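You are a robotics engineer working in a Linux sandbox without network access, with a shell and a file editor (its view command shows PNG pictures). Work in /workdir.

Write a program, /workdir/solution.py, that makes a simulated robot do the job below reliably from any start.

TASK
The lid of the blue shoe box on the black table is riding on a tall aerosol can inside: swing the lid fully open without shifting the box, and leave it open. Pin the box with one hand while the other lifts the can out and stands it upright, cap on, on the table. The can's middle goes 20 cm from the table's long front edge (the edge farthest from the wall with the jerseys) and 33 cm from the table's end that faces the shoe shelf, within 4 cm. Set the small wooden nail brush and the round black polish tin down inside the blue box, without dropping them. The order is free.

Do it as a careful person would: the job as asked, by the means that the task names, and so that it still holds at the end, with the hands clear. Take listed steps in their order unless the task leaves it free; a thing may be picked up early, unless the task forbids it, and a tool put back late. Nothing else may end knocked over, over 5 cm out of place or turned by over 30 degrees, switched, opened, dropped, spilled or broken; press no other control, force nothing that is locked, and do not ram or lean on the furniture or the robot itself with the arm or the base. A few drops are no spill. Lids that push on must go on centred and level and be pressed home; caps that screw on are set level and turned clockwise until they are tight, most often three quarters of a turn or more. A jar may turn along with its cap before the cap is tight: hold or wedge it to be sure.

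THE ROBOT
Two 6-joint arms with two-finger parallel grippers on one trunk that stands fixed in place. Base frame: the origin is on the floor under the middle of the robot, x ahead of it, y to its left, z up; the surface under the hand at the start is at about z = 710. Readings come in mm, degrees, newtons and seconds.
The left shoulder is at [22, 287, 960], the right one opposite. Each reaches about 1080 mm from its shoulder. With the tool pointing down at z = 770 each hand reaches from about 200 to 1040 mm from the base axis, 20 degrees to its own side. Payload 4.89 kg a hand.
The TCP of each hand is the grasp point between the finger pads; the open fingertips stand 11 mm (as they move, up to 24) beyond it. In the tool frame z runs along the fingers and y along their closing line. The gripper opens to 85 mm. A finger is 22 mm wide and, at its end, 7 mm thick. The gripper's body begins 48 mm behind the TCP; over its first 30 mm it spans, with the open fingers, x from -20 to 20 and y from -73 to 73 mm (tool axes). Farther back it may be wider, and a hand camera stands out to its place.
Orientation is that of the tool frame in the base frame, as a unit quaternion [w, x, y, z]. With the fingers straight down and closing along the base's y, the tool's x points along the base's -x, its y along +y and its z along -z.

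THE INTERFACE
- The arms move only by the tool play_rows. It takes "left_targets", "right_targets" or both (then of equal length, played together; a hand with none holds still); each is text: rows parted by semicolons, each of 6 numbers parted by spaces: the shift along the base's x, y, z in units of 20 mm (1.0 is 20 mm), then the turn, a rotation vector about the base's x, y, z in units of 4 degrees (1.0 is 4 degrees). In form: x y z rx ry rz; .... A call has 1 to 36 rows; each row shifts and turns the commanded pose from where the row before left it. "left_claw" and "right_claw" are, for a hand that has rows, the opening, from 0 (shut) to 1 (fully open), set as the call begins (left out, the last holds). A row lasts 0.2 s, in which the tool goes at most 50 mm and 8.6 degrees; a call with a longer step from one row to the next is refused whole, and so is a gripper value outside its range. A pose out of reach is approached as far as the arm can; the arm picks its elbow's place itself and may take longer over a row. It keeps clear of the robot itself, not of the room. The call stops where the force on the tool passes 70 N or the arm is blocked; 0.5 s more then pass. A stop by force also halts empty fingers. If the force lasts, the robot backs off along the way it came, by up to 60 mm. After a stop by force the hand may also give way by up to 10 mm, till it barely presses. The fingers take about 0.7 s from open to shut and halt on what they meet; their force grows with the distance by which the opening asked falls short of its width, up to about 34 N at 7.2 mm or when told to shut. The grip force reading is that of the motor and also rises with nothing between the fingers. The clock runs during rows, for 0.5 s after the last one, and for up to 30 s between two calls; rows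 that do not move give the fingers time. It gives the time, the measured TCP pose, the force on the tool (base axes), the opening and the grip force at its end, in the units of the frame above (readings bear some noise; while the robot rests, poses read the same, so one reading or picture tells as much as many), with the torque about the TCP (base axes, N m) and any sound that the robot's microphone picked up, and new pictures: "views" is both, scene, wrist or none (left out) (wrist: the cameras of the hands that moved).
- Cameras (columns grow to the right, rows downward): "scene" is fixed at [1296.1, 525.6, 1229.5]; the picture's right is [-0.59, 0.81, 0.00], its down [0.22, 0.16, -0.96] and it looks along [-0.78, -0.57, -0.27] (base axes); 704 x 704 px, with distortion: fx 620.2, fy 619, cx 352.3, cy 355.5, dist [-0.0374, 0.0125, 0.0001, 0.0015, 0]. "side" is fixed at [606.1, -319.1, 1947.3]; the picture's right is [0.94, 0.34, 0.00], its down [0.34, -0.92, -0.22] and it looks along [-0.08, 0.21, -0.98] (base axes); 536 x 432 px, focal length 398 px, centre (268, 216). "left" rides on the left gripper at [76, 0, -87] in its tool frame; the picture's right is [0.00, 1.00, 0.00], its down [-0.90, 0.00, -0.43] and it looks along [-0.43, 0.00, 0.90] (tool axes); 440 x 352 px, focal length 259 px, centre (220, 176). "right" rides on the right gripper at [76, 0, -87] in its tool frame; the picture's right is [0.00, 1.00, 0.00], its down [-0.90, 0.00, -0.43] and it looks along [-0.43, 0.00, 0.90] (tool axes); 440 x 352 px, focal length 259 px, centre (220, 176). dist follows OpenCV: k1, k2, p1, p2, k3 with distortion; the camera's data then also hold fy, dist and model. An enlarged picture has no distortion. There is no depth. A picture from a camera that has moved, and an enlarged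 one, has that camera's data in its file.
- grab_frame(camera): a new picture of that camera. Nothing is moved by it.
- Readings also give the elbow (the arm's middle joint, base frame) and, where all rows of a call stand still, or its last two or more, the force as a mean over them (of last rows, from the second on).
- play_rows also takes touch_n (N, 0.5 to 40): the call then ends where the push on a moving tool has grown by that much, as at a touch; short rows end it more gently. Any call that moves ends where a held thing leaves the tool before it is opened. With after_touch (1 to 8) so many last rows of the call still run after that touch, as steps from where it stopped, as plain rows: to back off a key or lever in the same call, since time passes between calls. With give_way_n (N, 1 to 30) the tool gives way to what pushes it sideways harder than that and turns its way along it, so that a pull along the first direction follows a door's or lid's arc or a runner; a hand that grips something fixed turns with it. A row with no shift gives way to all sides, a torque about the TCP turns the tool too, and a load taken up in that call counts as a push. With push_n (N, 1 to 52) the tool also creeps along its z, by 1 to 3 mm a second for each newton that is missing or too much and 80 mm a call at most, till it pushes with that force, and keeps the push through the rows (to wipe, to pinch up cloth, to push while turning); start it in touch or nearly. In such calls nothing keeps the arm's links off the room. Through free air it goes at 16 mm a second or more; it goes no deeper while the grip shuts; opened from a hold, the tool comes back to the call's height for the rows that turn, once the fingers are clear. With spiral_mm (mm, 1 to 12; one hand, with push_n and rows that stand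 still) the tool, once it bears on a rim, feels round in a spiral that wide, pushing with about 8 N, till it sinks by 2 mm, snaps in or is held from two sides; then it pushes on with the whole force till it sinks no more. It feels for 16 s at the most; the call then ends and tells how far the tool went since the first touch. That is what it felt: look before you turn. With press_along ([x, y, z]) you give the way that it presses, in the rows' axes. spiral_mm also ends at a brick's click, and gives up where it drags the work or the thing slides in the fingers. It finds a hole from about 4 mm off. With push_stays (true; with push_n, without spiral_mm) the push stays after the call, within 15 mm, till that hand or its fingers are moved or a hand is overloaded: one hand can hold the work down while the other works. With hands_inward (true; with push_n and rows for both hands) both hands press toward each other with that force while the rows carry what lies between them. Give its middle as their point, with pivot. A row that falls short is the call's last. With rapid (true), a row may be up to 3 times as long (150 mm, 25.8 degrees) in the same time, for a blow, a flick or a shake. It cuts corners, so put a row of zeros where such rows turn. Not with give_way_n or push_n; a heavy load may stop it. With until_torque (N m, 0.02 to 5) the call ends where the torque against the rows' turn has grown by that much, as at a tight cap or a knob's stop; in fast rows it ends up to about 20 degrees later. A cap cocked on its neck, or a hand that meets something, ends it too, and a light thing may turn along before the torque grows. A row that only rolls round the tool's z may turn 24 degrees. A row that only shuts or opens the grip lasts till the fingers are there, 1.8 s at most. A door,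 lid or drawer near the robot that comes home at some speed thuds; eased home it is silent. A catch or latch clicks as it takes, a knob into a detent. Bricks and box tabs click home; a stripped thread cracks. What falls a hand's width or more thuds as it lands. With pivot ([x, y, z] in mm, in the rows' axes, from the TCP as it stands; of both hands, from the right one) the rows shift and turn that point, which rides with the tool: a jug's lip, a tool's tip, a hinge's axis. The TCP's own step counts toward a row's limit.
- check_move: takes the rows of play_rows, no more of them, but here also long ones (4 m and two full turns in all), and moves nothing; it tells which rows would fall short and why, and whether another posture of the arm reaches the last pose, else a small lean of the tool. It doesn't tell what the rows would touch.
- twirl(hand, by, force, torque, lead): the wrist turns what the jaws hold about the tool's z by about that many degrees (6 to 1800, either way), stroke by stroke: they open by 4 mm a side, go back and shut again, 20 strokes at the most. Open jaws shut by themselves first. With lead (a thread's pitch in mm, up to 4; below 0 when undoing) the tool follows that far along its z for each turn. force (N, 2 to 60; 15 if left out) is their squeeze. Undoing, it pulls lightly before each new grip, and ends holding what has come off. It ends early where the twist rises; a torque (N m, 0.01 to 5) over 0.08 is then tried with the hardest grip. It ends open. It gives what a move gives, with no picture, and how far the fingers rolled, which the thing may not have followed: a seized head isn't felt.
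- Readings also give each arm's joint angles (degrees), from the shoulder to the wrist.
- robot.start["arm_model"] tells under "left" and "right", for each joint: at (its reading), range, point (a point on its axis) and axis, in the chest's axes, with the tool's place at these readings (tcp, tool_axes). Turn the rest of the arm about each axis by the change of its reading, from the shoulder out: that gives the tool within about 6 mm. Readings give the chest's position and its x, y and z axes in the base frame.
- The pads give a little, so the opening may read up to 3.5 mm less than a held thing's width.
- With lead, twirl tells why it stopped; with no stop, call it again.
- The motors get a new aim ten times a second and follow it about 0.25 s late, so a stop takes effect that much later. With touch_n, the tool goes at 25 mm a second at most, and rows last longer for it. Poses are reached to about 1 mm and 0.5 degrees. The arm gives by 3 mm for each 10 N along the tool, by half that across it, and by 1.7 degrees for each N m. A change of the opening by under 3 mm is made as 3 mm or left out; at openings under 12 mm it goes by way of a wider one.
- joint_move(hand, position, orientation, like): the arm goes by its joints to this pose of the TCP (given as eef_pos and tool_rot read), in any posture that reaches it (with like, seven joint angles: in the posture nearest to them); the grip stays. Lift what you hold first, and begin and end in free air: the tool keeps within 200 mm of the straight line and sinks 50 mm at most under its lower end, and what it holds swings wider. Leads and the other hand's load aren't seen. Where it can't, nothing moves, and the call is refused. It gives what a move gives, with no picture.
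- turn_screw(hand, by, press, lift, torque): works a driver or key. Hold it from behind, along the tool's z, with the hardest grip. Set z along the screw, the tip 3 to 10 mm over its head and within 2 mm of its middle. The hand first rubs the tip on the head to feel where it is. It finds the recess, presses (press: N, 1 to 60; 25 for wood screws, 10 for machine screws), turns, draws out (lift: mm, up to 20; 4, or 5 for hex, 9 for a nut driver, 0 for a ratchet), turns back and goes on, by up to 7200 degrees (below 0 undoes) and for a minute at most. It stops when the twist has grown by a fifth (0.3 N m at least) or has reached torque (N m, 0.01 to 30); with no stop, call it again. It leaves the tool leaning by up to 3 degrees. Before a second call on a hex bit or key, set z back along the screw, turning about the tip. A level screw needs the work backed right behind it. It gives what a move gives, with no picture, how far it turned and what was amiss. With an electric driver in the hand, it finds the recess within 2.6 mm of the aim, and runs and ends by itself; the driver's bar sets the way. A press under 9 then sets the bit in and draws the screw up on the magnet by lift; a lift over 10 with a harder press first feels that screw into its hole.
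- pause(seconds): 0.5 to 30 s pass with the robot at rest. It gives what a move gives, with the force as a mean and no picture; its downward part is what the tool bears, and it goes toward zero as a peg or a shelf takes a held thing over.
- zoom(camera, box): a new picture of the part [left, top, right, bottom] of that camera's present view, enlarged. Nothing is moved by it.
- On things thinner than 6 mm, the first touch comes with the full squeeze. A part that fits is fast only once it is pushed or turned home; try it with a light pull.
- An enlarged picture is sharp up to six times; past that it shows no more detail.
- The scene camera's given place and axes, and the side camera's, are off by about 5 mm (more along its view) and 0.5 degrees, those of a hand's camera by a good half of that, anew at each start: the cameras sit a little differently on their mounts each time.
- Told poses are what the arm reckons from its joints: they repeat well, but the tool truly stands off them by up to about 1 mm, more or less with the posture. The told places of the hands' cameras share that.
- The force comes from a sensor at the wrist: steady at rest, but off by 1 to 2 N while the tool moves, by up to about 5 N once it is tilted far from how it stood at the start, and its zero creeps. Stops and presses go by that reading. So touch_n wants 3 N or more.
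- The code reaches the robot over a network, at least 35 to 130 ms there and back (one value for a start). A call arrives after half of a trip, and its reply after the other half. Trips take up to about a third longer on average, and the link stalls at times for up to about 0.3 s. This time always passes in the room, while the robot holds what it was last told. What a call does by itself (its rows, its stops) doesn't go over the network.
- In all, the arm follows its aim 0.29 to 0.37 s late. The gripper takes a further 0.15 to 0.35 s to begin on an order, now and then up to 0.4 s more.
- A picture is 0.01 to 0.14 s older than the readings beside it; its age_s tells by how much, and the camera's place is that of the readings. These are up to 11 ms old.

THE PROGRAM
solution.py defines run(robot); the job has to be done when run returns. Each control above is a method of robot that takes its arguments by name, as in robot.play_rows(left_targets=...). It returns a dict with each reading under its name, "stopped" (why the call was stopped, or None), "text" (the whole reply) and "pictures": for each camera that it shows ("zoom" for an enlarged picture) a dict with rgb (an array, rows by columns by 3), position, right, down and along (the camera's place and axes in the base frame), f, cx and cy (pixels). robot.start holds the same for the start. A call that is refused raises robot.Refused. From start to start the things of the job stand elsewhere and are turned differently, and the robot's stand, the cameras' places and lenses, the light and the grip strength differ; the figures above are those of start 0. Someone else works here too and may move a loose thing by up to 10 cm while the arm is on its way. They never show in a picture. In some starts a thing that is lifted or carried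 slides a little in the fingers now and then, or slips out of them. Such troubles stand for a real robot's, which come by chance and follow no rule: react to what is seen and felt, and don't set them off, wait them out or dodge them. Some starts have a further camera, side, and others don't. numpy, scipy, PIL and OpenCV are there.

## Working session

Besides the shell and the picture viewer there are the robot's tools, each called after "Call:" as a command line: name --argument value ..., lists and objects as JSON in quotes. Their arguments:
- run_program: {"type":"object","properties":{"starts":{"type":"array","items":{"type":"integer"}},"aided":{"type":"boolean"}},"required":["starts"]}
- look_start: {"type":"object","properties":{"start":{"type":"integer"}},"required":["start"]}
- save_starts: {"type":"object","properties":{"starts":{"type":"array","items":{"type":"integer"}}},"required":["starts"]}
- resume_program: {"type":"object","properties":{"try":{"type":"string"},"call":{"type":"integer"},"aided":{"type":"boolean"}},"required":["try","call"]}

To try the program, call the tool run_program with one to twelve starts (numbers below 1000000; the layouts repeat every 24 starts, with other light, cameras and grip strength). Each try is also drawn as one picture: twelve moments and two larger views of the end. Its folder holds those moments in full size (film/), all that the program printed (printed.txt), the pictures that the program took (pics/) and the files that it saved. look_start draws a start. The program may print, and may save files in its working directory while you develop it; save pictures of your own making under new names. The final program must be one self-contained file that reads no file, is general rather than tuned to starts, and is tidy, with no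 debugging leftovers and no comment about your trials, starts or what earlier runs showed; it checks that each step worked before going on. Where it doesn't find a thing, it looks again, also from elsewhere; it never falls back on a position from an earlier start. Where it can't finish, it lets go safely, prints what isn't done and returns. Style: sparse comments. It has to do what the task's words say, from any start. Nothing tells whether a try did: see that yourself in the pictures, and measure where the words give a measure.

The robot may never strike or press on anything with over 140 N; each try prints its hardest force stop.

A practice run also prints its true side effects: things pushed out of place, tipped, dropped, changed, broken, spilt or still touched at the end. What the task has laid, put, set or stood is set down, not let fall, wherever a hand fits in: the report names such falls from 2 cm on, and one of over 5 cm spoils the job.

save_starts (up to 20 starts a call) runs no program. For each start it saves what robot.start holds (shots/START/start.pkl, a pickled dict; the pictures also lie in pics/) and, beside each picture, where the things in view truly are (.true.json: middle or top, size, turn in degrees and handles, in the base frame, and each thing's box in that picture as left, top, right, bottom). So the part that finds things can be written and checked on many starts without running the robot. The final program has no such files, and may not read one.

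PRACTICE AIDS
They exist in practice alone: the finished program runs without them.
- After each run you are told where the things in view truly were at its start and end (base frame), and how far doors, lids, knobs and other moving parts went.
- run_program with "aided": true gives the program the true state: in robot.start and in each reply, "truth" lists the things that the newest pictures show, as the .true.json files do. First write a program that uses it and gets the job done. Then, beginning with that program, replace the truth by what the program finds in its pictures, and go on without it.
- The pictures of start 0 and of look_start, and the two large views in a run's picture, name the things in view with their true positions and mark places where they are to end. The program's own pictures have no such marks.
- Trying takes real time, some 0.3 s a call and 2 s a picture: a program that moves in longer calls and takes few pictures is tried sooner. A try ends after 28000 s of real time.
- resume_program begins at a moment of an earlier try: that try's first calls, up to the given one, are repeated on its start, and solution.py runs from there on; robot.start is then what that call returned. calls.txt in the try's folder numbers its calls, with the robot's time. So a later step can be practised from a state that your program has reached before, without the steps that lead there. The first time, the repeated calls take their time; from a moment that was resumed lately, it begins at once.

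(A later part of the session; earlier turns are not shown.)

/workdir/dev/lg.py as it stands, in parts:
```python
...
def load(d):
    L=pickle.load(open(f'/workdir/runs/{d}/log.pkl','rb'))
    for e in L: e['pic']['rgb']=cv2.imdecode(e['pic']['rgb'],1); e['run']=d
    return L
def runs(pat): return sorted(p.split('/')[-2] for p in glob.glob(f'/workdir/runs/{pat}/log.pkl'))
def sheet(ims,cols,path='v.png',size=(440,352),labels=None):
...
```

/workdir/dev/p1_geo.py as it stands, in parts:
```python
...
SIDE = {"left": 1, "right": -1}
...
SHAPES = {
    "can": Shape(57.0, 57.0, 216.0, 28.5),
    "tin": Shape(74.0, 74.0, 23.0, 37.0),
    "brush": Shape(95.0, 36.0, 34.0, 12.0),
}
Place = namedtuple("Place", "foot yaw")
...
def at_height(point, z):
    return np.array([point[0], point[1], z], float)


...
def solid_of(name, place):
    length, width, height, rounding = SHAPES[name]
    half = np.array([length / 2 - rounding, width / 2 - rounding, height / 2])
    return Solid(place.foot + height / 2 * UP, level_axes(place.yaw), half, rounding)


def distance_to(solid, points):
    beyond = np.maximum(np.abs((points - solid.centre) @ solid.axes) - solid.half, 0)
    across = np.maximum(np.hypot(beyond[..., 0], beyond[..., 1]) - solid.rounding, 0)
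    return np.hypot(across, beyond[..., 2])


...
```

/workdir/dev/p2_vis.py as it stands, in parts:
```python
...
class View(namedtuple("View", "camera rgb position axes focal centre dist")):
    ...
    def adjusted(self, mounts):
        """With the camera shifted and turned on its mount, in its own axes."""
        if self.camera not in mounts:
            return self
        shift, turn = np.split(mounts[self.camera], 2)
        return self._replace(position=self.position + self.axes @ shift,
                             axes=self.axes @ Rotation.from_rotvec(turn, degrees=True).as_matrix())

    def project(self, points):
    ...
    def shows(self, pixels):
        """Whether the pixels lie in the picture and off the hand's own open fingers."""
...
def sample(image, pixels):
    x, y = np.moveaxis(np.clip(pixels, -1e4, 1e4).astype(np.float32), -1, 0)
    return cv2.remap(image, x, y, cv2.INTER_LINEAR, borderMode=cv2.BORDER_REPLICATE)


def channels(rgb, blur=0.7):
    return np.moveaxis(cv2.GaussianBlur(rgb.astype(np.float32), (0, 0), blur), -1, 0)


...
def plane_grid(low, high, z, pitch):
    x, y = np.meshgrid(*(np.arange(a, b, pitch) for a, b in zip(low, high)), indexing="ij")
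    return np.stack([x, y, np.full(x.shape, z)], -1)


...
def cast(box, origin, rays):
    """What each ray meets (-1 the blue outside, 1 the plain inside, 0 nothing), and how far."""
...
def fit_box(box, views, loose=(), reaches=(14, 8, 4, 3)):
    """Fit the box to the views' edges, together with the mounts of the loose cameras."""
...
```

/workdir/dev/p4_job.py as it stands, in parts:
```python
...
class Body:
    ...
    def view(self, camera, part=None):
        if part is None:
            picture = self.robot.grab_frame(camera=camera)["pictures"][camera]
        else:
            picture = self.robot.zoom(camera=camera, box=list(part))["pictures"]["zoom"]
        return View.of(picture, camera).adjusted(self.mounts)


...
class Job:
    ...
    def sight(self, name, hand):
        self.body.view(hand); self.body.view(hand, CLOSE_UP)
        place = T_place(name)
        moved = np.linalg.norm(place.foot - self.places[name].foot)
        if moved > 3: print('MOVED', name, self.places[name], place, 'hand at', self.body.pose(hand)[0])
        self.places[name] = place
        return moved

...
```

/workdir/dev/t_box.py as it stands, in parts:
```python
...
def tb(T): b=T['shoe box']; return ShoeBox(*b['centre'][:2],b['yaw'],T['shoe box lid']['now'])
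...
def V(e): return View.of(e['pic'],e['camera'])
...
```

```bash
cd /workdir/dev; cat p3_plan.py
```

```text
# ---------------------------------------------------------------- planning

STRADDLE_DEPTH, STRADDLE_ENTRY = 16.0, 60.0
LID_TIPS_FROM, LID_TIPS_BY, LID_PLAY = 88.0, 128.0, 5.5
SLOPES, SKEWS = np.arange(4, 40, 7), np.arange(-40, 41, 8)


def straddle(box, end, radius, flip, slope, skew):
    """The pose in which the open fingers loosely fork the lid's edge at one end of the box."""
    hinge, axes = box.lid_frame()
    outward, along_hinge, normal = axes.T
    pointing = mix(mix(-end * along_hinge, heading(box.yaw), skew), -UP, slope)
    turn = tool_axes(pointing, flip * np.cross(pointing, outward))
    across = unit(pointing - (pointing @ outward) * outward)
    sine, cosine = across @ normal, abs(across @ along_hinge)
    corner = hinge + axes @ [radius, end * LID_V, LID_ABOVE if sine > 0 else -LID_BELOW]
    inward = turn[:, 1] * np.sign(turn[:, 1] @ normal) * (-1 if sine > 0 else 1)
    depth = STRADDLE_DEPTH + 12 * abs(sine)
    span = (LID_ABOVE + LID_BELOW + depth * abs(sine)) / cosine
    tip = corner + depth * across + span / 2 * inward
    return tip - fingertip(FULL_OPENING) * pointing, turn


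def cheapest_track(costs):
    """The cheapest way through a stack of cost grids, by one cell at most from grid to grid."""
    totals = [costs[0]]
    for cost in costs[1:]:
        totals.append(cost + ndimage.minimum_filter(totals[-1], 3, mode="nearest"))
    cells = [np.unravel_index(totals[-1].argmin(), totals[-1].shape)]
    for total in totals[-2::-1]:
        apart = np.abs(np.indices(total.shape) - np.reshape(cells[-1], (2, 1, 1))).max(0)
        cells.append(np.unravel_index(np.where(apart > 1, np.inf, total).argmin(), total.shape))
    return totals[-1].min(), cells[::-1]


def straddle_costs(hand, box, poses, solids):
    """The lid lies on one finger while it rises and on the other once it has tipped over."""
    leans = [-LID_PLAY] * bool(box.lid < LID_TIPS_BY) + [LID_PLAY] * bool(box.lid > LID_TIPS_FROM)
    lids = [box._replace(lid=box.lid + lean).lid_solid() for lean in leans]
    joints, centres, radii = swept(hand, poses, hand_spheres(FULL_OPENING))
    behind_pads = radii > 7
    radial, _, across = (np.array([axes[:, 2] for _, axes in poses]) @ box.lid_frame()[1]).T
    return (np.exp((12 - gaps_to(solids, centres, radii)) / 5)
            + np.exp((5 - gaps_to(lids, centres[:, behind_pads], radii[behind_pads])) / 3)
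            + np.exp(-joint_room(joints) / 4)
            + 0.1 * radial ** 2 + (3.0 if len(lids) == 2 else 0.3) * across ** 2)


def lid_swings(box, final, solids):
    """Ways to swing the lid to the final angle, best first, as (hand, path)."""
    stages = [(box._replace(lid=angle), 0) for angle in np.linspace(box.lid, final, 12)]
    stages = [(box, STRADDLE_ENTRY), *stages, (stages[-1][0], STRADDLE_ENTRY)]
    spheres = hand_spheres(FULL_OPENING)
    swings = []
    for end, radius, flip in product((1, -1), (205, 185, 165, 145), (1, -1)):
        options = [[backed(straddle(stage, end, radius, flip, *aim), back)
                    for aim in product(SLOPES, SKEWS)] for stage, back in stages]
        for hand in SIDE:
            costs = [straddle_costs(hand, stage, poses, solids).reshape(len(SLOPES), len(SKEWS))
                     for (stage, _), poses in zip(stages, options)]
            total, cells = cheapest_track(costs)
            cells[0], cells[-1] = cells[1], cells[-2]
            path = [poses[i * len(SKEWS) + j] for poses, (i, j) in zip(options, cells)]
            if clearance(hand, path, solids, spheres) > 2:
                swings.append((total, hand, path))
    return [swing[1:] for swing in sorted(swings, key=lambda swing: swing[0]) if swing[0] < 30]


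def arm_solids(hand, pose):
    _, centres, radii = swept(hand, [pose], hand_spheres(FULL_OPENING))
    return [Solid(centre, np.eye(3), 0.8 * radius * UP, radius)
            for centre, radius in zip(centres[0], radii) if radius > 10]


def held_spheres(name, place, pose):
    """Spheres in the tool frame over a thing that is gripped at this pose."""
    length, width, height, _ = SHAPES[name]
    radius = width / 2
    if name == "can":
        offsets = np.linspace(radius / 2, height - radius / 2, 9)[:, None] * UP
    else:
        offsets = np.linspace(-1, 1, 3)[:, None] * (length / 2 - radius) * heading(place.yaw)
        offsets = offsets + height / 2 * UP
    centres = (place.foot + offsets - pose[0]) @ pose[1]
    return np.column_stack([centres, np.full(len(centres), radius)])


def ease(hand, path, solids, spheres):
    """A score that grows with the room around a path and in the joints; -inf if there is none."""
    gap = clearance(hand, path, solids, spheres)
    if gap < 4:
        return -np.inf
    return min(gap, 30) + min(joint_room(posture(hand, path)[0]).min(), 20) / 2


def best(scored):
    score, choice = max(scored, key=lambda entry: entry[0], default=(-np.inf, None))
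    return choice if score > -np.inf else None


def route(hand, start, goal, solids, spheres):
    """A clear path between two poses along which the wrist stays within its range."""
    def crossing(a, b):
        joints = posture(hand, [a, b])[0]
        if np.isnan(joints).any():
            return [a, b]
        count = 2 + int(np.abs(joints[1] - joints[0]).max() / 25)
        return [(a[0] + k * (b[0] - a[0]), axes_at(hand, joints[0] + k * (joints[1] - joints[0])))
                for k in np.linspace(0, 1, count)]

    def via(pose, height, pull):
        inward = unit(at_height(arm_base(hand) - pose[0], 0))
        return at_height(pose[0], max(pose[0][2], TABLE_Z + height)) + pull * inward, pose[1]

    joints, *body = swept(hand, [start, goal], spheres)
    least_room = min(0, joint_room(joints).min()) - 2
    wanted = min(30, gaps_to(solids, *body).min() - 1)
    found = []
    for pulls in ((0, 0), (80, 0), (0, 80), (80, 80), (-80, 0), (0, -80), (180, 0), (0, 180)):
        for height in (0, 220, 290, 360, 430, 520):
            middle = crossing(via(start, height, pulls[0]), via(goal, height, pulls[1]))
            poses = [start, *middle, goal]
            joints, *body = swept(hand, trace(poses, 15, 5), spheres)
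            if joint_room(joints).min() < least_room or np.abs(np.diff(joints, axis=0)).max() > 60:
                continue
            gap = gaps_to(solids, *body).min()
            if gap >= wanted:
                return poses
            if gap > min(4, wanted - 2):
                found.append((gap, poses))
    return best(found)


def gaze(hand, target, distance, tilt, roll=0.0):
    """The pose that points the fingers at a target from the side of the arm's base."""
    x, y, _ = target - arm_base(hand)
    return backed((target, downward(np.degrees(np.arctan2(y, x)), tilt) @ level_axes(roll)), distance)


def rest_pose(hand):
    return np.array([400.0, 360.0 * SIDE[hand], TABLE_Z + 570]), downward(0, 8)


CAN_GRIP_HEIGHT, CAN_TILT, CAN_APPROACH = 141.0, 68.0, 75.0
WIDE = {"can": FULL_OPENING, "tin": FULL_OPENING, "brush": 66.0}
HOVER, POISED = 170.0, 50.0
Grip = namedtuple("Grip", "hand turn tilt lean")


def top_grip(name, place, grip):
    """The pose that holds the tin or the brush with the fingertips just off the surface."""
    axes = downward(place.yaw + grip.turn, grip.tilt)
    axes = axes @ Rotation.from_euler("x", grip.lean, degrees=True).as_matrix()
    width = SHAPES[name].width
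    lowest = np.abs(axes[2]) @ [11, width / 2 + 7, fingertip(width)]
    return place.foot + (lowest + 3.5) * UP, axes


def plan_pick(name, place, solids):
    """A grip on the tin or the brush: from straight above if there is room, else slanted."""
    turns = np.arange(-180, 180, 15) if name == "tin" else (0, 180)
    leans = (0,) if name == "tin" else (0, 8, -8, 16, -16, 24, -24)
    spheres = hand_spheres(WIDE[name])
    scored = []
    for grip in map(Grip._make, product(SIDE, turns, (0, 15, -15, 30, -30), leans)):
        pose = top_grip(name, place, grip)
        path = trace([backed(pose, HOVER), pose], 20)
        score = ease(grip.hand, path, solids, spheres)
        if score > -np.inf:
            score += 2 * min(clearance(grip.hand, path, solids, spheres), 12)
            score -= abs(grip.tilt) + abs(grip.lean) + pose[1][0, 0]
            scored.append((score - np.linalg.norm(pose[0] - arm_base(grip.hand)) / 20, grip))
    return best(scored)


def plan_set_down(name, grip, feet, solids):
    """Of the (foot, bonus) choices, where and how to set down the tin or the brush."""
    spheres = hand_spheres(WIDE[name])
    scored = []
    for (foot, bonus), yaw in product(feet, np.arange(-180, 180, 20)):
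        place = Place(foot, yaw)
        pose = top_grip(name, place, grip)
        path = trace([raised(pose, HOVER), pose], 20)
        load = held_spheres(name, place, pose)
        centres = placed(load, path)
        room = min((distance_to(solid, centres) - load[:, 3]).min() for solid in solids)
        if room > 10:
            score = ease(grip.hand, path, solids, spheres) + min(room, 35) + bonus
            scored.append((score - pose[1][0, 0], place))
    return best(scored)


def can_grip(foot, yaw):
    """A side grip on the body, between the cap and the box's rim, with the camera on top."""
    return foot + CAN_GRIP_HEIGHT * UP, downward(yaw, CAN_TILT) @ level_axes(180)


def plan_pin(box, can_foot, solids):
    """Where the right hand's shut fingers bear down on the rim, well away from the can."""
    rim_u, rim_v = BOX_U - WALL / 2, BOX_V - WALL / 2
    spots = [(u, s * rim_v, 90) for u in (-60, 0, 60) for s in (1, -1)]
    spots += [(rim_u, v, 0) for v in (-135, 135)]
    scored = []
    for (u, v, across), turn in product(spots, (0, 180)):
        tip = box.point(u, v, BOX_HEIGHT)
        pose = tip + fingertip(0) * UP, downward(box.yaw + across + turn)
        score = ease("right", trace([raised(pose, 120), pose]), solids, hand_spheres(0))
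        score += min(np.linalg.norm((tip - can_foot)[:2]), 200) / 5 - (tip[1] - can_foot[1]) / 10
        scored.append((score, pose))
    return best(scored)


def plan_can(can, goal, solids):
    """Tool headings to take the can and to stand it, its place, and the height to carry it at."""
    spheres = hand_spheres(FULL_OPENING)
    palm = spheres[spheres[:, 3] > 10]

    def rated(foot, yaw):
        pose = can_grip(foot, yaw)
        path = trace([backed(pose, CAN_APPROACH), pose, raised(pose, 150)], 20)
        if clearance("left", path, solids, spheres) < 2:
            return -np.inf
        return ease("left", path, solids, palm)

    def room(foot):
        axis = foot + np.linspace(0, 300, 31)[:, None] * UP
        return min(distance_to(solid, axis).min() for solid in solids) - SHAPES["can"].rounding

    feet = [goal] + [goal + by * heading(yaw) for by in (8, 16, 24) for yaw in range(0, 360, 30)]
    foot = max(feet, key=lambda foot: min(room(foot), 18) - np.linalg.norm(foot - goal) / 4)
    yaws = np.arange(-150, 151, 15)
    takes = [(rated(can.foot, yaw), yaw) for yaw in yaws]
    stands = [(rated(foot, yaw), yaw) for yaw in yaws]
    pairs = sorted(((a + b - abs(take - stand) / 30, take, stand)
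                    for (a, take), (b, stand) in product(takes, stands)
                    if a + b > -np.inf and abs(take - stand) < 170), reverse=True)
    for (_, take, stand), lift in product(pairs[:40], (150, 200, 250)):
        start, end = can_grip(can.foot, take), can_grip(foot, stand)
        loaded = np.vstack([spheres, held_spheres("can", can, start)])
        path = trace([raised(start, lift), raised(end, lift)], 15, 5)
        if clearance("left", path, solids, loaded) > min(10, room(foot) - 2):
            return take, stand, foot, lift
    return None
```

```bash
cd /workdir/dev; cat p4_job.py; cat spy.py; cat lg.py tr.py t_box.py
```

```text
# ---------------------------------------------------------------- the robot

class Body:
    """Moves the hands through absolute poses and takes calibrated pictures."""

    def __init__(self, robot):
        self.robot = robot
        self.reading = robot.start
        self.mounts = {hand: np.zeros(6) for hand in SIDE}

    def pose(self, hand):
        w, x, y, z = self.reading[f"{hand}_tool_rot"]
        return np.array(self.reading[f"{hand}_eef_pos"]), Rotation.from_quat([x, y, z, w]).as_matrix()

    def opening(self, hand):
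        return self.reading[f"{hand}_gripper_width"]

    def force(self, hand):
        return np.array(self.reading[f"{hand}_ft_force"])

    def rows(self, hand, poses, step, turn):
        path = trace([self.pose(hand), *poses], step, turn)
        return [" ".join(f"{value:.4f}" for value in np.r_[(p1 - p0) / 20, turn_between(r0, r1) / 4])
                for (p0, r0), (p1, r1) in zip(path, path[1:])]

    def play(self, hand, rows, **options):
        """True if all rows were played, False if something stopped the hand."""
        for first in range(0, len(rows), 36):
            targets = {f"{hand}_targets": "; ".join(rows[first:first + 36])}
            self.reading = self.robot.play_rows(**targets, **options)
            if self.reading["stopped"] or "out of reach" in self.reading["text"]:
                return False
        return True

    def try_move(self, hand, poses, step=30.0, turn=7.0, **options):
        return self.play(hand, self.rows(hand, poses, step, turn) + [STILL], **options)

    def move(self, hand, poses, step=30.0, turn=7.0):
        if not self.try_move(hand, poses, step, turn):
            raise Trouble(f"the {hand} hand was held up: {self.reading['stopped'] or 'out of reach'}")

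    def can_follow(self, hand, poses):
        rows = "; ".join(self.rows(hand, poses, 1000, 90)[:36])
        return "fall short" not in self.robot.check_move(**{f"{hand}_targets": rows})["text"]

    def set_opening(self, hand, opening):
        self.play(hand, [STILL] * 6, **{f"{hand}_claw": opening / FULL_OPENING})

    def view(self, camera, part=None):
        if part is None:
            picture = self.robot.grab_frame(camera=camera)["pictures"][camera]
        else:
            picture = self.robot.zoom(camera=camera, box=list(part))["pictures"]["zoom"]
        return View.of(picture, camera).adjusted(self.mounts)


# ---------------------------------------------------------------- the job

STILL = "0 0 0 0 0 0"
CLOSE_UP = (100, 50, 340, 242)


class Job:
    def __init__(self, robot):
        self.body = Body(robot)
        self.fixed_cameras = [name for name in robot.start["pictures"] if name not in SIDE]
        self.box = None
        self.corner = None
        self.places = {}
        self.loads = {hand: np.empty((0, 4)) for hand in SIDE}

    def solids(self, but=(), lid=None):
        box = self.box if lid is None else self.box._replace(lid=lid)
        parts = {name: [solid_of(name, place)] for name, place in self.places.items()}
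        parts.update(room=room_solids(self.corner), walls=box.walls(), lid=[box.lid_solid()])
        return [solid for name, part in parts.items() if name not in but for solid in part]

    def way_to(self, hand, goal):
        solids = self.solids() + arm_solids(OTHER[hand], self.body.pose(OTHER[hand]))
        spheres = np.vstack([hand_spheres(self.body.opening(hand)), self.loads[hand]])
        return route(hand, self.body.pose(hand), goal, solids, spheres)

    def travel(self, hand, goal):
        way = self.way_to(hand, goal)
        if way is None:
            raise Trouble(f"no clear way for the {hand} hand")
        self.body.move(hand, way[1:])

    def rest(self, *hands):
        for hand in hands or SIDE:
            if np.linalg.norm(self.body.pose(hand)[0] - rest_pose(hand)[0]) > 10:
                self.travel(hand, rest_pose(hand))

    def survey(self):
        for hand in SIDE:
            self.body.move(hand, [rest_pose(hand)])
        views = [self.body.view(camera) for camera in [*SIDE, *self.fixed_cameras]]
        self.box = T_box(); self.corner = T_corner()
        for hand in SIDE:
            for roll in (-90, 0, 90):
                self.travel(hand, gaze(hand, self.box.point(0, 0, 120), 340, 22, roll))
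                self.body.view(hand)
            self.rest(hand)
        for name in SHAPES:
            self.places[name] = T_place(name)

    def swing_lid(self):
        for hand, path in lid_swings(self.box, LID_OPEN - 4, self.solids(but=["lid"])):
            way = self.way_to(hand, path[0])
            if way and self.body.can_follow(hand, way[1:] + path[1:]):
                break
            print('swing rejected', hand, way is None)
        else:
            raise Trouble("no way to reach the lid")
        self.body.move(hand, way[1:])
        self.body.view(hand); self.body.view(OTHER[hand])
        self.body.move(hand, path[1:], step=12, turn=4)
        self.box = self.box._replace(lid=LID_OPEN)
        self.rest(hand)
        views = [self.body.view(camera) for camera in [*SIDE, *self.fixed_cameras]]
        print('lid', hand, T_box()); self.box = T_box()

    def sight(self, name, hand):
        self.body.view(hand); self.body.view(hand, CLOSE_UP)
        place = T_place(name)
        moved = np.linalg.norm(place.foot - self.places[name].foot)
        if moved > 3: print('MOVED', name, self.places[name], place, 'hand at', self.body.pose(hand)[0])
        self.places[name] = place
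        return moved

    def pick(self, name):
        for _ in range(4):
            grip = plan_pick(name, self.places[name], self.solids(but=[name]))
            if grip is None:
                raise Trouble(f"no room to take the {name}")
            hand = grip.hand
            self.travel(hand, backed(top_grip(name, self.places[name], grip), HOVER))
            if self.sight(name, hand) > 15: continue
            self.body.move(hand, [backed(top_grip(name, self.places[name], grip), POISED)])
            if self.sight(name, hand) > 15: continue
            self.body.set_opening(hand, WIDE[name])
            pose = top_grip(name, self.places[name], grip)
            ok = self.body.try_move(hand, [backed(pose, POISED - 10), pose], step=5, touch_n=6)
            self.body.set_opening(hand, 0)
            print('grip', name, grip, ok, self.body.opening(hand), np.round(self.body.pose(hand)[0] - pose[0], 1))
            self.loads[hand] = held_spheres(name, self.places.pop(name), pose)
            self.body.move(hand, [backed(pose, 20), backed(pose, HOVER)], step=20)
            self.body.view(hand)
            return grip._replace(lean=0)
        raise Trouble('pick')

    def lower(self, hand, pose):
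        if self.body.try_move(hand, [raised(pose, 10)], step=5, touch_n=4):
            self.body.try_move(hand, [raised(pose, -8)], step=1.2, touch_n=4)
        print('lowered', np.round(self.body.pose(hand)[0] - pose[0], 1), self.body.force(hand), self.body.reading['stopped'], self.body.opening(hand))

    def set_down(self, name, grip, feet):
        hand = grip.hand
        place = plan_set_down(name, grip, feet, self.solids())
        pose = top_grip(name, place, grip)
        self.travel(hand, raised(pose, HOVER))
        self.body.view(hand)
        self.body.move(hand, [raised(pose, 30)], step=20)
        self.lower(hand, pose)
        self.body.set_opening(hand, WIDE[name])
        self.loads[hand] = np.empty((0, 4))
        self.places[name] = place
        self.body.move(hand, [raised(pose, HOVER)], step=20)
        self.body.set_opening(hand, FULL_OPENING)
        self.sight(name, hand)

    def clear_away(self, name):
        grip = plan_pick(name, self.places[name], self.solids(but=[name], lid=LID_OPEN))
        if grip == plan_pick(name, self.places[name], self.solids(but=[name])) or (grip and not grip.tilt and not grip.lean):
            return
        others = self.solids(but=[name, "lid"]) + [self.box._replace(lid=180).lid_solid()]
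        feet = []
        for x, y in product(range(100, 401, 50), range(100, int(TABLE_LENGTH) - 600, 50)):
            foot = at_height(self.corner + [x, y - TABLE_LENGTH], TABLE_Z)
            if min(distance_to(solid, at_height(foot, solid.centre[2])) for solid in others) > 130:
                feet.append((foot, -np.linalg.norm(foot - self.places[name].foot) / 20))
        self.set_down(name, self.pick(name), feet)
        self.rest()

    def pack(self, name):
        feet = [(self.box.point(u, v, WALL), min(abs(v), 70) / 5)
                for u, v in product((-35, 0, 35), (-95, -70, -35, 0, 35, 70, 95))]
        self.set_down(name, self.pick(name), feet)

    def move_can(self):
        body = self.body
        self.travel("left", gaze("left", self.box.point(30, 0, 216), 190, 22))
        self.sight("can", "left")
        self.rest("left")
        pin = plan_pin(self.box, self.places["can"].foot, self.solids(but=["walls"]))
        self.travel("right", raised(pin, 120))
        body.view("right")
        body.set_opening("right", 0)
        body.move("right", [raised(pin, 12)])
        f0 = body.force("right")
        self.lower("right", pin)
        body.play("right", [STILL] * 8, push_n=7, push_stays=True)
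        print('pin', np.round(body.pose("right")[0] - pin[0], 1), f0, body.force("right"))
        goal = at_height(self.corner + [GOAL_FROM_FRONT, -GOAL_FROM_END], TABLE_Z)
        for _ in range(3):
            take, stand, foot, lift = plan_can(self.places["can"], goal, self.solids(but=["can"]) + arm_solids("right", body.pose("right")))
            self.travel("left", backed(can_grip(self.places["can"].foot, take), CAN_APPROACH))
            if self.sight("can", "left") < 12: break
        start, end = can_grip(self.places["can"].foot, take), can_grip(foot, stand)
        body.move("left", [backed(start, CAN_APPROACH - 10), start], step=12)
        body.set_opening("left", 0)
        print('grip can', take, stand, body.opening("left"), body.force("left"), np.round(body.pose("left")[0] - start[0], 1))
        body.view("left")
        self.places.pop("can")
        body.move("left", [raised(start, 10), raised(start, lift)], step=20)
        body.view("left"); print('lifted', body.force("left"), body.force("right"), T_rel('can', body.pose('left')))
        body.move("left", [raised(end, lift), raised(end, 40)], step=20)
        body.view("left"); print('over', body.force("left"), body.force("right"), T_rel('can', body.pose('left')))
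        self.lower("left", end)
        body.set_opening("left", FULL_OPENING)
        self.places["can"] = Place(foot, 0)
        body.move("left", [backed(body.pose("left"), CAN_APPROACH)], step=12)
        self.sight("can", "left"); print('goal', goal, self.places['can'], body.force("right"))
        body.move("right", [raised(pin, 120)])
        body.set_opening("right", FULL_OPENING)
        self.rest()

    def run(self):
        self.survey()
        for name in ("tin", "brush"):
            self.clear_away(name)
        self.swing_lid()
        self.move_can()
        for name in ("tin", "brush"):
            self.body.view("right")
            self.pack(name)
            self.rest()
        views = [self.body.view(camera) for camera in [*SIDE, *self.fixed_cameras]]


def run(robot):
    Job(robot).run()


import pickle, re, traceback, sys, zlib, time
TRUTH = {}
LOG = []
NAMES = {'can': 'air freshener can', 'tin': 'sealed tin of shoe polish', 'brush': 'nail brush'}
def T_box():
    b = TRUTH['shoe box']; return ShoeBox(*b['centre'][:2], b['yaw'], TRUTH['shoe box lid']['now'])
def T_corner():
    t = TRUTH['black table']['centre']; return np.array([t[0] - 656, t[1] + 650])
def T_place(n):
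    t = TRUTH[NAMES[n]]; return Place(at_height(t['centre'], t['foot_top_z'][0]), t['yaw'] if n == 'brush' else 0)
def T_rel(n, pose):
    t = TRUTH[NAMES[n]]; return np.round(t['centre'] - pose[0]), t['tilt']
class Spy:
    def __init__(s, robot):
        s.r = robot; s.start = robot.start; s.Refused = robot.Refused; s.n = 0; s.last = robot.start; s.lines = []
        s.note('start', robot.start, {})
    def note(s, name, r, kw):
        where = '>'.join(f.name for f in traceback.extract_stack()[-9:-2] if f.name not in ('run', '<listcomp>', '<module>', 'play', 'try_move', 'view') and f.filename == Spy.note.__code__.co_filename)
        for t in r.get('truth', []): TRUTH[t['name']] = t
        if 'left_eef_pos' in r: s.last = r
        L = s.last
        ex = [l for l in r['text'].split('\n') if not re.match(r'(t:|(left|right)_|chest|.*joints allow|.*times; it has|every row)', l)]
        if name in ('grab_frame', 'zoom'): ex = [kw['camera']]
        h = 'left' if 'left_targets' in kw or kw.get('camera') == 'left' else 'right'
        s.lines.append(f"{s.n} t={L['t']} {name} {where} {h[0]} {L[h+'_eef_pos']} F{L[h+'_ft_force']} w{L[h+'_gripper_width']} {ex or ''}")
        for cam, p in r.get('pictures', {}).items():
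            q = dict(p); q['rgb'] = cv2.imencode('.png', p['rgb'])[1]
            LOG.append(dict(n=s.n, where=where, camera=kw.get('camera', cam), zoom=cam == 'zoom', pic=q, truth=dict(TRUTH), reading={k: v for k, v in L.items() if k not in ('pictures', 'truth', 'text')}))
    def __getattr__(s, name):
        def call(**kw):
            r = getattr(s.r, name)(**kw); s.n += 1; s.note(name, r, kw); return r
        return call
_run = run
def run(robot):
    spy = Spy(robot)
    import builtins
    def quiet(*a):
        spy.lines.append('   >> ' + ' '.join(str(x) for x in a))
    globals()['print'] = quiet
    try: _run(spy)
    except Exception: builtins.print(traceback.format_exc()[-500:]); quiet(traceback.format_exc())
    pickle.dump(LOG, open('log.pkl', 'wb')); open('trace.txt', 'w').write('\n'.join(spy.lines))
import pickle,glob,cv2,numpy as np
def load(d):
    L=pickle.load(open(f'/workdir/runs/{d}/log.pkl','rb'))
    for e in L: e['pic']['rgb']=cv2.imdecode(e['pic']['rgb'],1); e['run']=d
    return L
def runs(pat): return sorted(p.split('/')[-2] for p in glob.glob(f'/workdir/runs/{pat}/log.pkl'))
def sheet(ims,cols,path='v.png',size=(440,352),labels=None):
    out=[]
    for i,im in enumerate(ims):
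        if im.ndim==2: im=np.dstack([im]*3)
        im=cv2.resize(np.ascontiguousarray(im).astype(np.uint8),size,interpolation=cv2.INTER_AREA)
        if labels: cv2.putText(im,str(labels[i]),(3,14),0,.45,(0,255,0),1)
        out.append(im)
    while len(out)%cols: out.append(out[0]*0)
    cv2.imwrite(path,np.vstack([np.hstack(out[i:i+cols]) for i in range(0,len(out),cols)])[...,::-1])
import json,glob,pickle,numpy as np
def truth(s):
    T={}
    for f in sorted(glob.glob(f'/workdir/shots/{s}/pics/*.true.json')):
        for t in json.load(open(f))['things']:
            if 'centre' in t: T.setdefault(t['name'],t)
    return T
def start(s): return pickle.load(open(f'/workdir/shots/{s}/start.pkl','rb'))
import sys,time
exec(open('p1_geo.py').read()+open('p2_vis.py').read())
from lg import *
from tr import *
np.set_printoptions(precision=1,suppress=True,linewidth=200)
def tb(T): b=T['shoe box']; return ShoeBox(*b['centre'][:2],b['yaw'],T['shoe box lid']['now'])
def err(a,b): e=np.array(a)-np.array(b); e[2]=(e[2]+180)%360-180; return e
def V(e): return View.of(e['pic'],e['camera'])
if __name__=='__main__':
  for d in runs('00[79]*'):
    L=load(d); T=L[0]['truth']
    E=[e for e in L if e['where'].startswith('survey') or e['n']==0]
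    t0=time.time(); r=rough_box([V(e) for e in E if e['n']<7 and e['camera']!='side' and (e['n'] or e['camera'] in SIDE)],33); t1=time.time()
    b,sup,m=fit_box(r,[V(e) for e in E if e['camera'] in SIDE],list(SIDE))
    print(d,err(r,tb(T)),err(b,tb(T)),np.round(sup*100),m['left'],m['right'],round(t1-t0,1),round(time.time()-t1,1))
```

```bash
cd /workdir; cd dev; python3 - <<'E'
from lg import *
L=load('009_start27')
for e in L: print(e['n'],e['where'],e['camera'],e['zoom'],e['pic']['rgb'].shape, round(e['pic']['f']))
print(L[0]['truth'].keys())
for k in ('nail brush','sealed tin of shoe polish','air freshener can','shoe box lid','shoe box'): print(L[0]['truth'][k])
E
nproc; free -g
```

```text
0  scene False (704, 704, 3) 623
0  right False (352, 440, 3) 259
0  left False (352, 440, 3) 259
0  side False (432, 536, 3) 400
3 survey left False (352, 440, 3) 259
4 survey right False (352, 440, 3) 259
5 survey scene False (704, 704, 3) 623
6 survey side False (432, 536, 3) 400
8 survey left False (352, 440, 3) 259
10 survey left False (352, 440, 3) 259
12 survey left False (352, 440, 3) 259
15 survey right False (352, 440, 3) 259
17 survey right False (352, 440, 3) 259
19 survey right False (352, 440, 3) 259
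23 swing_lid right False (352, 440, 3) 259
24 swing_lid left False (352, 440, 3) 259
28 swing_lid left False (352, 440, 3) 259
29 swing_lid right False (352, 440, 3) 259
30 swing_lid scene False (704, 704, 3) 623
31 swing_lid side False (432, 536, 3) 400
33 move_can>sight left False (352, 440, 3) 259
34 move_can>sight left True (352, 440, 3) 474
37 move_can right False (352, 440, 3) 259
44 move_can>sight left False (352, 440, 3) 259
45 move_can>sight left True (352, 440, 3) 474
48 move_can left False (352, 440, 3) 259
50 move_can left False (352, 440, 3) 259
52 move_can left False (352, 440, 3) 259
57 move_can>sight left False (352, 440, 3) 259
58 move_can>sight left True (352, 440, 3) 474
63  right False (352, 440, 3) 259
65 pack>pick>sight right False (352, 440, 3) 259
66 pack>pick>sight right True (352, 440, 3) 474
68 pack>pick>sight right False (352, 440, 3) 259
69 pack>pick>sight right True (352, 440, 3) 474
74 pack>pick right False (352, 440, 3) 259
76 pack>set_down right False (352, 440, 3) 259
83 pack>set_down>sight right False (352, 440, 3) 259
84 pack>set_down>sight right True (352, 440, 3) 474
86  right False (352, 440, 3) 259
88 pack>pick>sight right False (352, 440, 3) 259
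89 pack>pick>sight right True (352, 440, 3) 474
91 pack>pick>sight right False (352, 440, 3) 259
92 pack>pick>sight right True (352, 440, 3) 474
94 pack>pick>sight right False (352, 440, 3) 259
95 pack>pick>sight right True (352, 440, 3) 474
97 pack>pick>sight right False (352, 440, 3) 259
98 pack>pick>sight right True (352, 440, 3) 474
103 pack>pick right False (352, 440, 3) 259
105 pack>set_down right False (352, 440, 3) 259
112 pack>set_down>sight right False (352, 440, 3) 259
113 pack>set_down>sight right True (352, 440, 3) 474
115  left False (352, 440, 3) 259
116  right False (352, 440, 3) 259
117  scene False (704, 704, 3) 623
118  side False (432, 536, 3) 400
dict_keys(['shoe box lid', 'shoe box', 'air freshener can', 'black table', 'nail brush', 'sealed tin of shoe polish'])
{'name': 'nail brush', 'centre': [782.0, -251.0, 727.0], 'size': [95.0, 36.0, 34.0], 'yaw': 61.0, 'tilt': 0, 'foot_top_z': [710.0, 744.0]}
{'name': 'sealed tin of shoe polish', 'centre': [731.0, -444.0, 721.0], 'size': [74.0, 74.0, 23.0], 'yaw': 57.0, 'tilt': 0, 'foot_top_z': [710.0, 733.0]}
{'name': 'air freshener can', 'centre': [761.0, 15.0, 810.0], 'size': [57.0, 57.0, 195.0], 'yaw': 96.0, 'tilt': 0, 'foot_top_z': [713.0, 908.0]}
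{'name': 'shoe box lid', 'centre': [692.0, 7.0, 896.0], 'handles': [[794.0, 18.0, 925.0], [771.0, -154.0, 899.0]], 'moves': 'turns', 'axis': [0.1, -0.99, 0.0], 'pivot': [584.0, -4.0, 830.0], 'now': 33.3, 'shut_open': [0.0, 165.0]}
{'name': 'shoe box', 'centre': [696.0, 8.0, 769.0], 'size': [226.0, 332.0, 119.0], 'yaw': 6.0, 'tilt': 0, 'foot_top_z': [710.0, 829.0]}
2
               total        used        free      shared  buff/cache   available
Mem:               3           0           3           0           0           3
Swap:              0           0           0
```

```bash
cd /workdir/dev; python3 - <<'E'
from lg import *
L=load('009_start27')
want=[3,4,33,44,48,50,52,57,63,65,68,74,76,83,88,97,103,105,112,116]
E=[e for e in L if e['n'] in want]
sheet([e['pic']['rgb'] for e in E],4,labels=[f"{e['n']} {e['where']}" for e in E])
E
```

```text
(no output)
```

View /workdir/dev/v.png

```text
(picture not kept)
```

```bash
cd /workdir/dev; cat > p2b_things.py <<'E'


# ---------------------------------------------------------------- finding the other things

OUTLINE_HEIGHT = {"tin": 21.5, "brush": 27.0}


def bird_view(view, grid, box):
    """The picture laid onto a level grid, and where that grid is in sight."""
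    pixels = view.project(grid)
    depth = cast(box, view.position, grid.reshape(-1, 3) - view.position)[1]
    seen = view.shows(pixels) & (depth.reshape(grid.shape[:2]) > 0.999)
    return sample(view.rgb.astype(np.float32), pixels), seen


def edge_directions(rgb, seen, blur):
    """Edge normals at twice their angle, as complex numbers whose size saturates at 1."""
    rises = np.gradient(np.log(channels(rgb, blur) + 25), axis=(1, 2))
    doubled = ((rises[0] + 1j * rises[1]) ** 2).sum(0)
    return seen * doubled / (np.abs(doubled) + 6 * np.percentile(np.abs(doubled[seen]), 40) + 1e-9)


def mean_over(image, weights):
    weights = (weights / np.abs(weights).sum()).astype(np.complex64)
    return sum(cv2.filter2D(part(image).astype(np.float32), -1, np.ascontiguousarray(part(weights)),
                            borderType=cv2.BORDER_CONSTANT) for part in (np.real, np.imag))


def match_outline(name, view, box, middle, reach, pitch, yaws):
    """How well the view shows the tin or the brush at best, within reach of `middle`, and where."""
    size = pitch * np.ceil((SHAPES[name].length / 2 + 10) / pitch)
    grid = plane_grid(middle[:2] - reach - size, middle[:2] + reach + size,
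                      middle[2] + OUTLINE_HEIGHT[name], pitch)
    rgb, seen = bird_view(view, grid, box)
    if seen.sum() < 100:
        return 0.0, None, None
    blur = 0.7 * max(1, (view.position[2] - middle[2]) / view.focal[0] / pitch)
    edges = edge_directions(rgb, seen, blur)
    return grid, rgb, seen, edges, size
E
cat > t_things.py <<'E'
from t_box import *
exec(open('p2b_things.py').read())
import pickle,os
N={'can': 'air freshener can', 'tin': 'sealed tin of shoe polish', 'brush': 'nail brush'}
def tp(T,n):
    t=T[N[n]]; return Place(at_height(t['centre'], t['foot_top_z'][0]), t['yaw'] if n == 'brush' else 0)
def mounts(d,L):
    f=f'/workdir/runs/{d}/mounts.pkl'
    if not os.path.exists(f):
        E=[e for e in L if e['where'].startswith('survey') or e['n']==0]
        b,sup,m=fit_box(tb(L[0]['truth']),[V(e) for e in E if e['camera'] in SIDE],list(SIDE))
        pickle.dump(m,open(f,'wb'))
    return pickle.load(open(f,'rb'))
E
python3 - <<'E'
from t_things import *
ims=[];lab=[]
for d in runs('00[79]*'):
    L=load(d); m=mounts(d,L)
    for name in ('tin','brush'):
        k=0
        for e in L:
            if e['camera']!='right' or e['zoom']: continue
            if not (e['n']==4 or e['where'].endswith('sight') or e is L[-2] or e is L[-3]): continue
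            p=tp(e['truth'],name); v=V(e).adjusted(m)
            if 'sight' in e['where'] and np.linalg.norm(np.array(e['reading']['right_eef_pos'][:2])-p.foot[:2])>40: continue
            g=plane_grid(p.foot[:2]-60,p.foot[:2]+60,p.foot[2]+OUTLINE_HEIGHT[name],.75)
            rgb,seen=bird_view(v,g,tb(e['truth']))
            if seen.mean()<.3: continue
            dist=distance_to(solid_of(name,p)._replace(rounding=0),g)-SHAPES[name].rounding
            im=rgb.copy(); ii=np.indices(dist.shape).sum(0)
            im[(abs(dist)<.4)&(ii%6<2)]=(0,255,0)
            ims.append(im); lab.append(f"{d[9:]} {e['n']}")
sheet(ims,11,size=(160,160),labels=lab)
E
```

```text
(no output)
```

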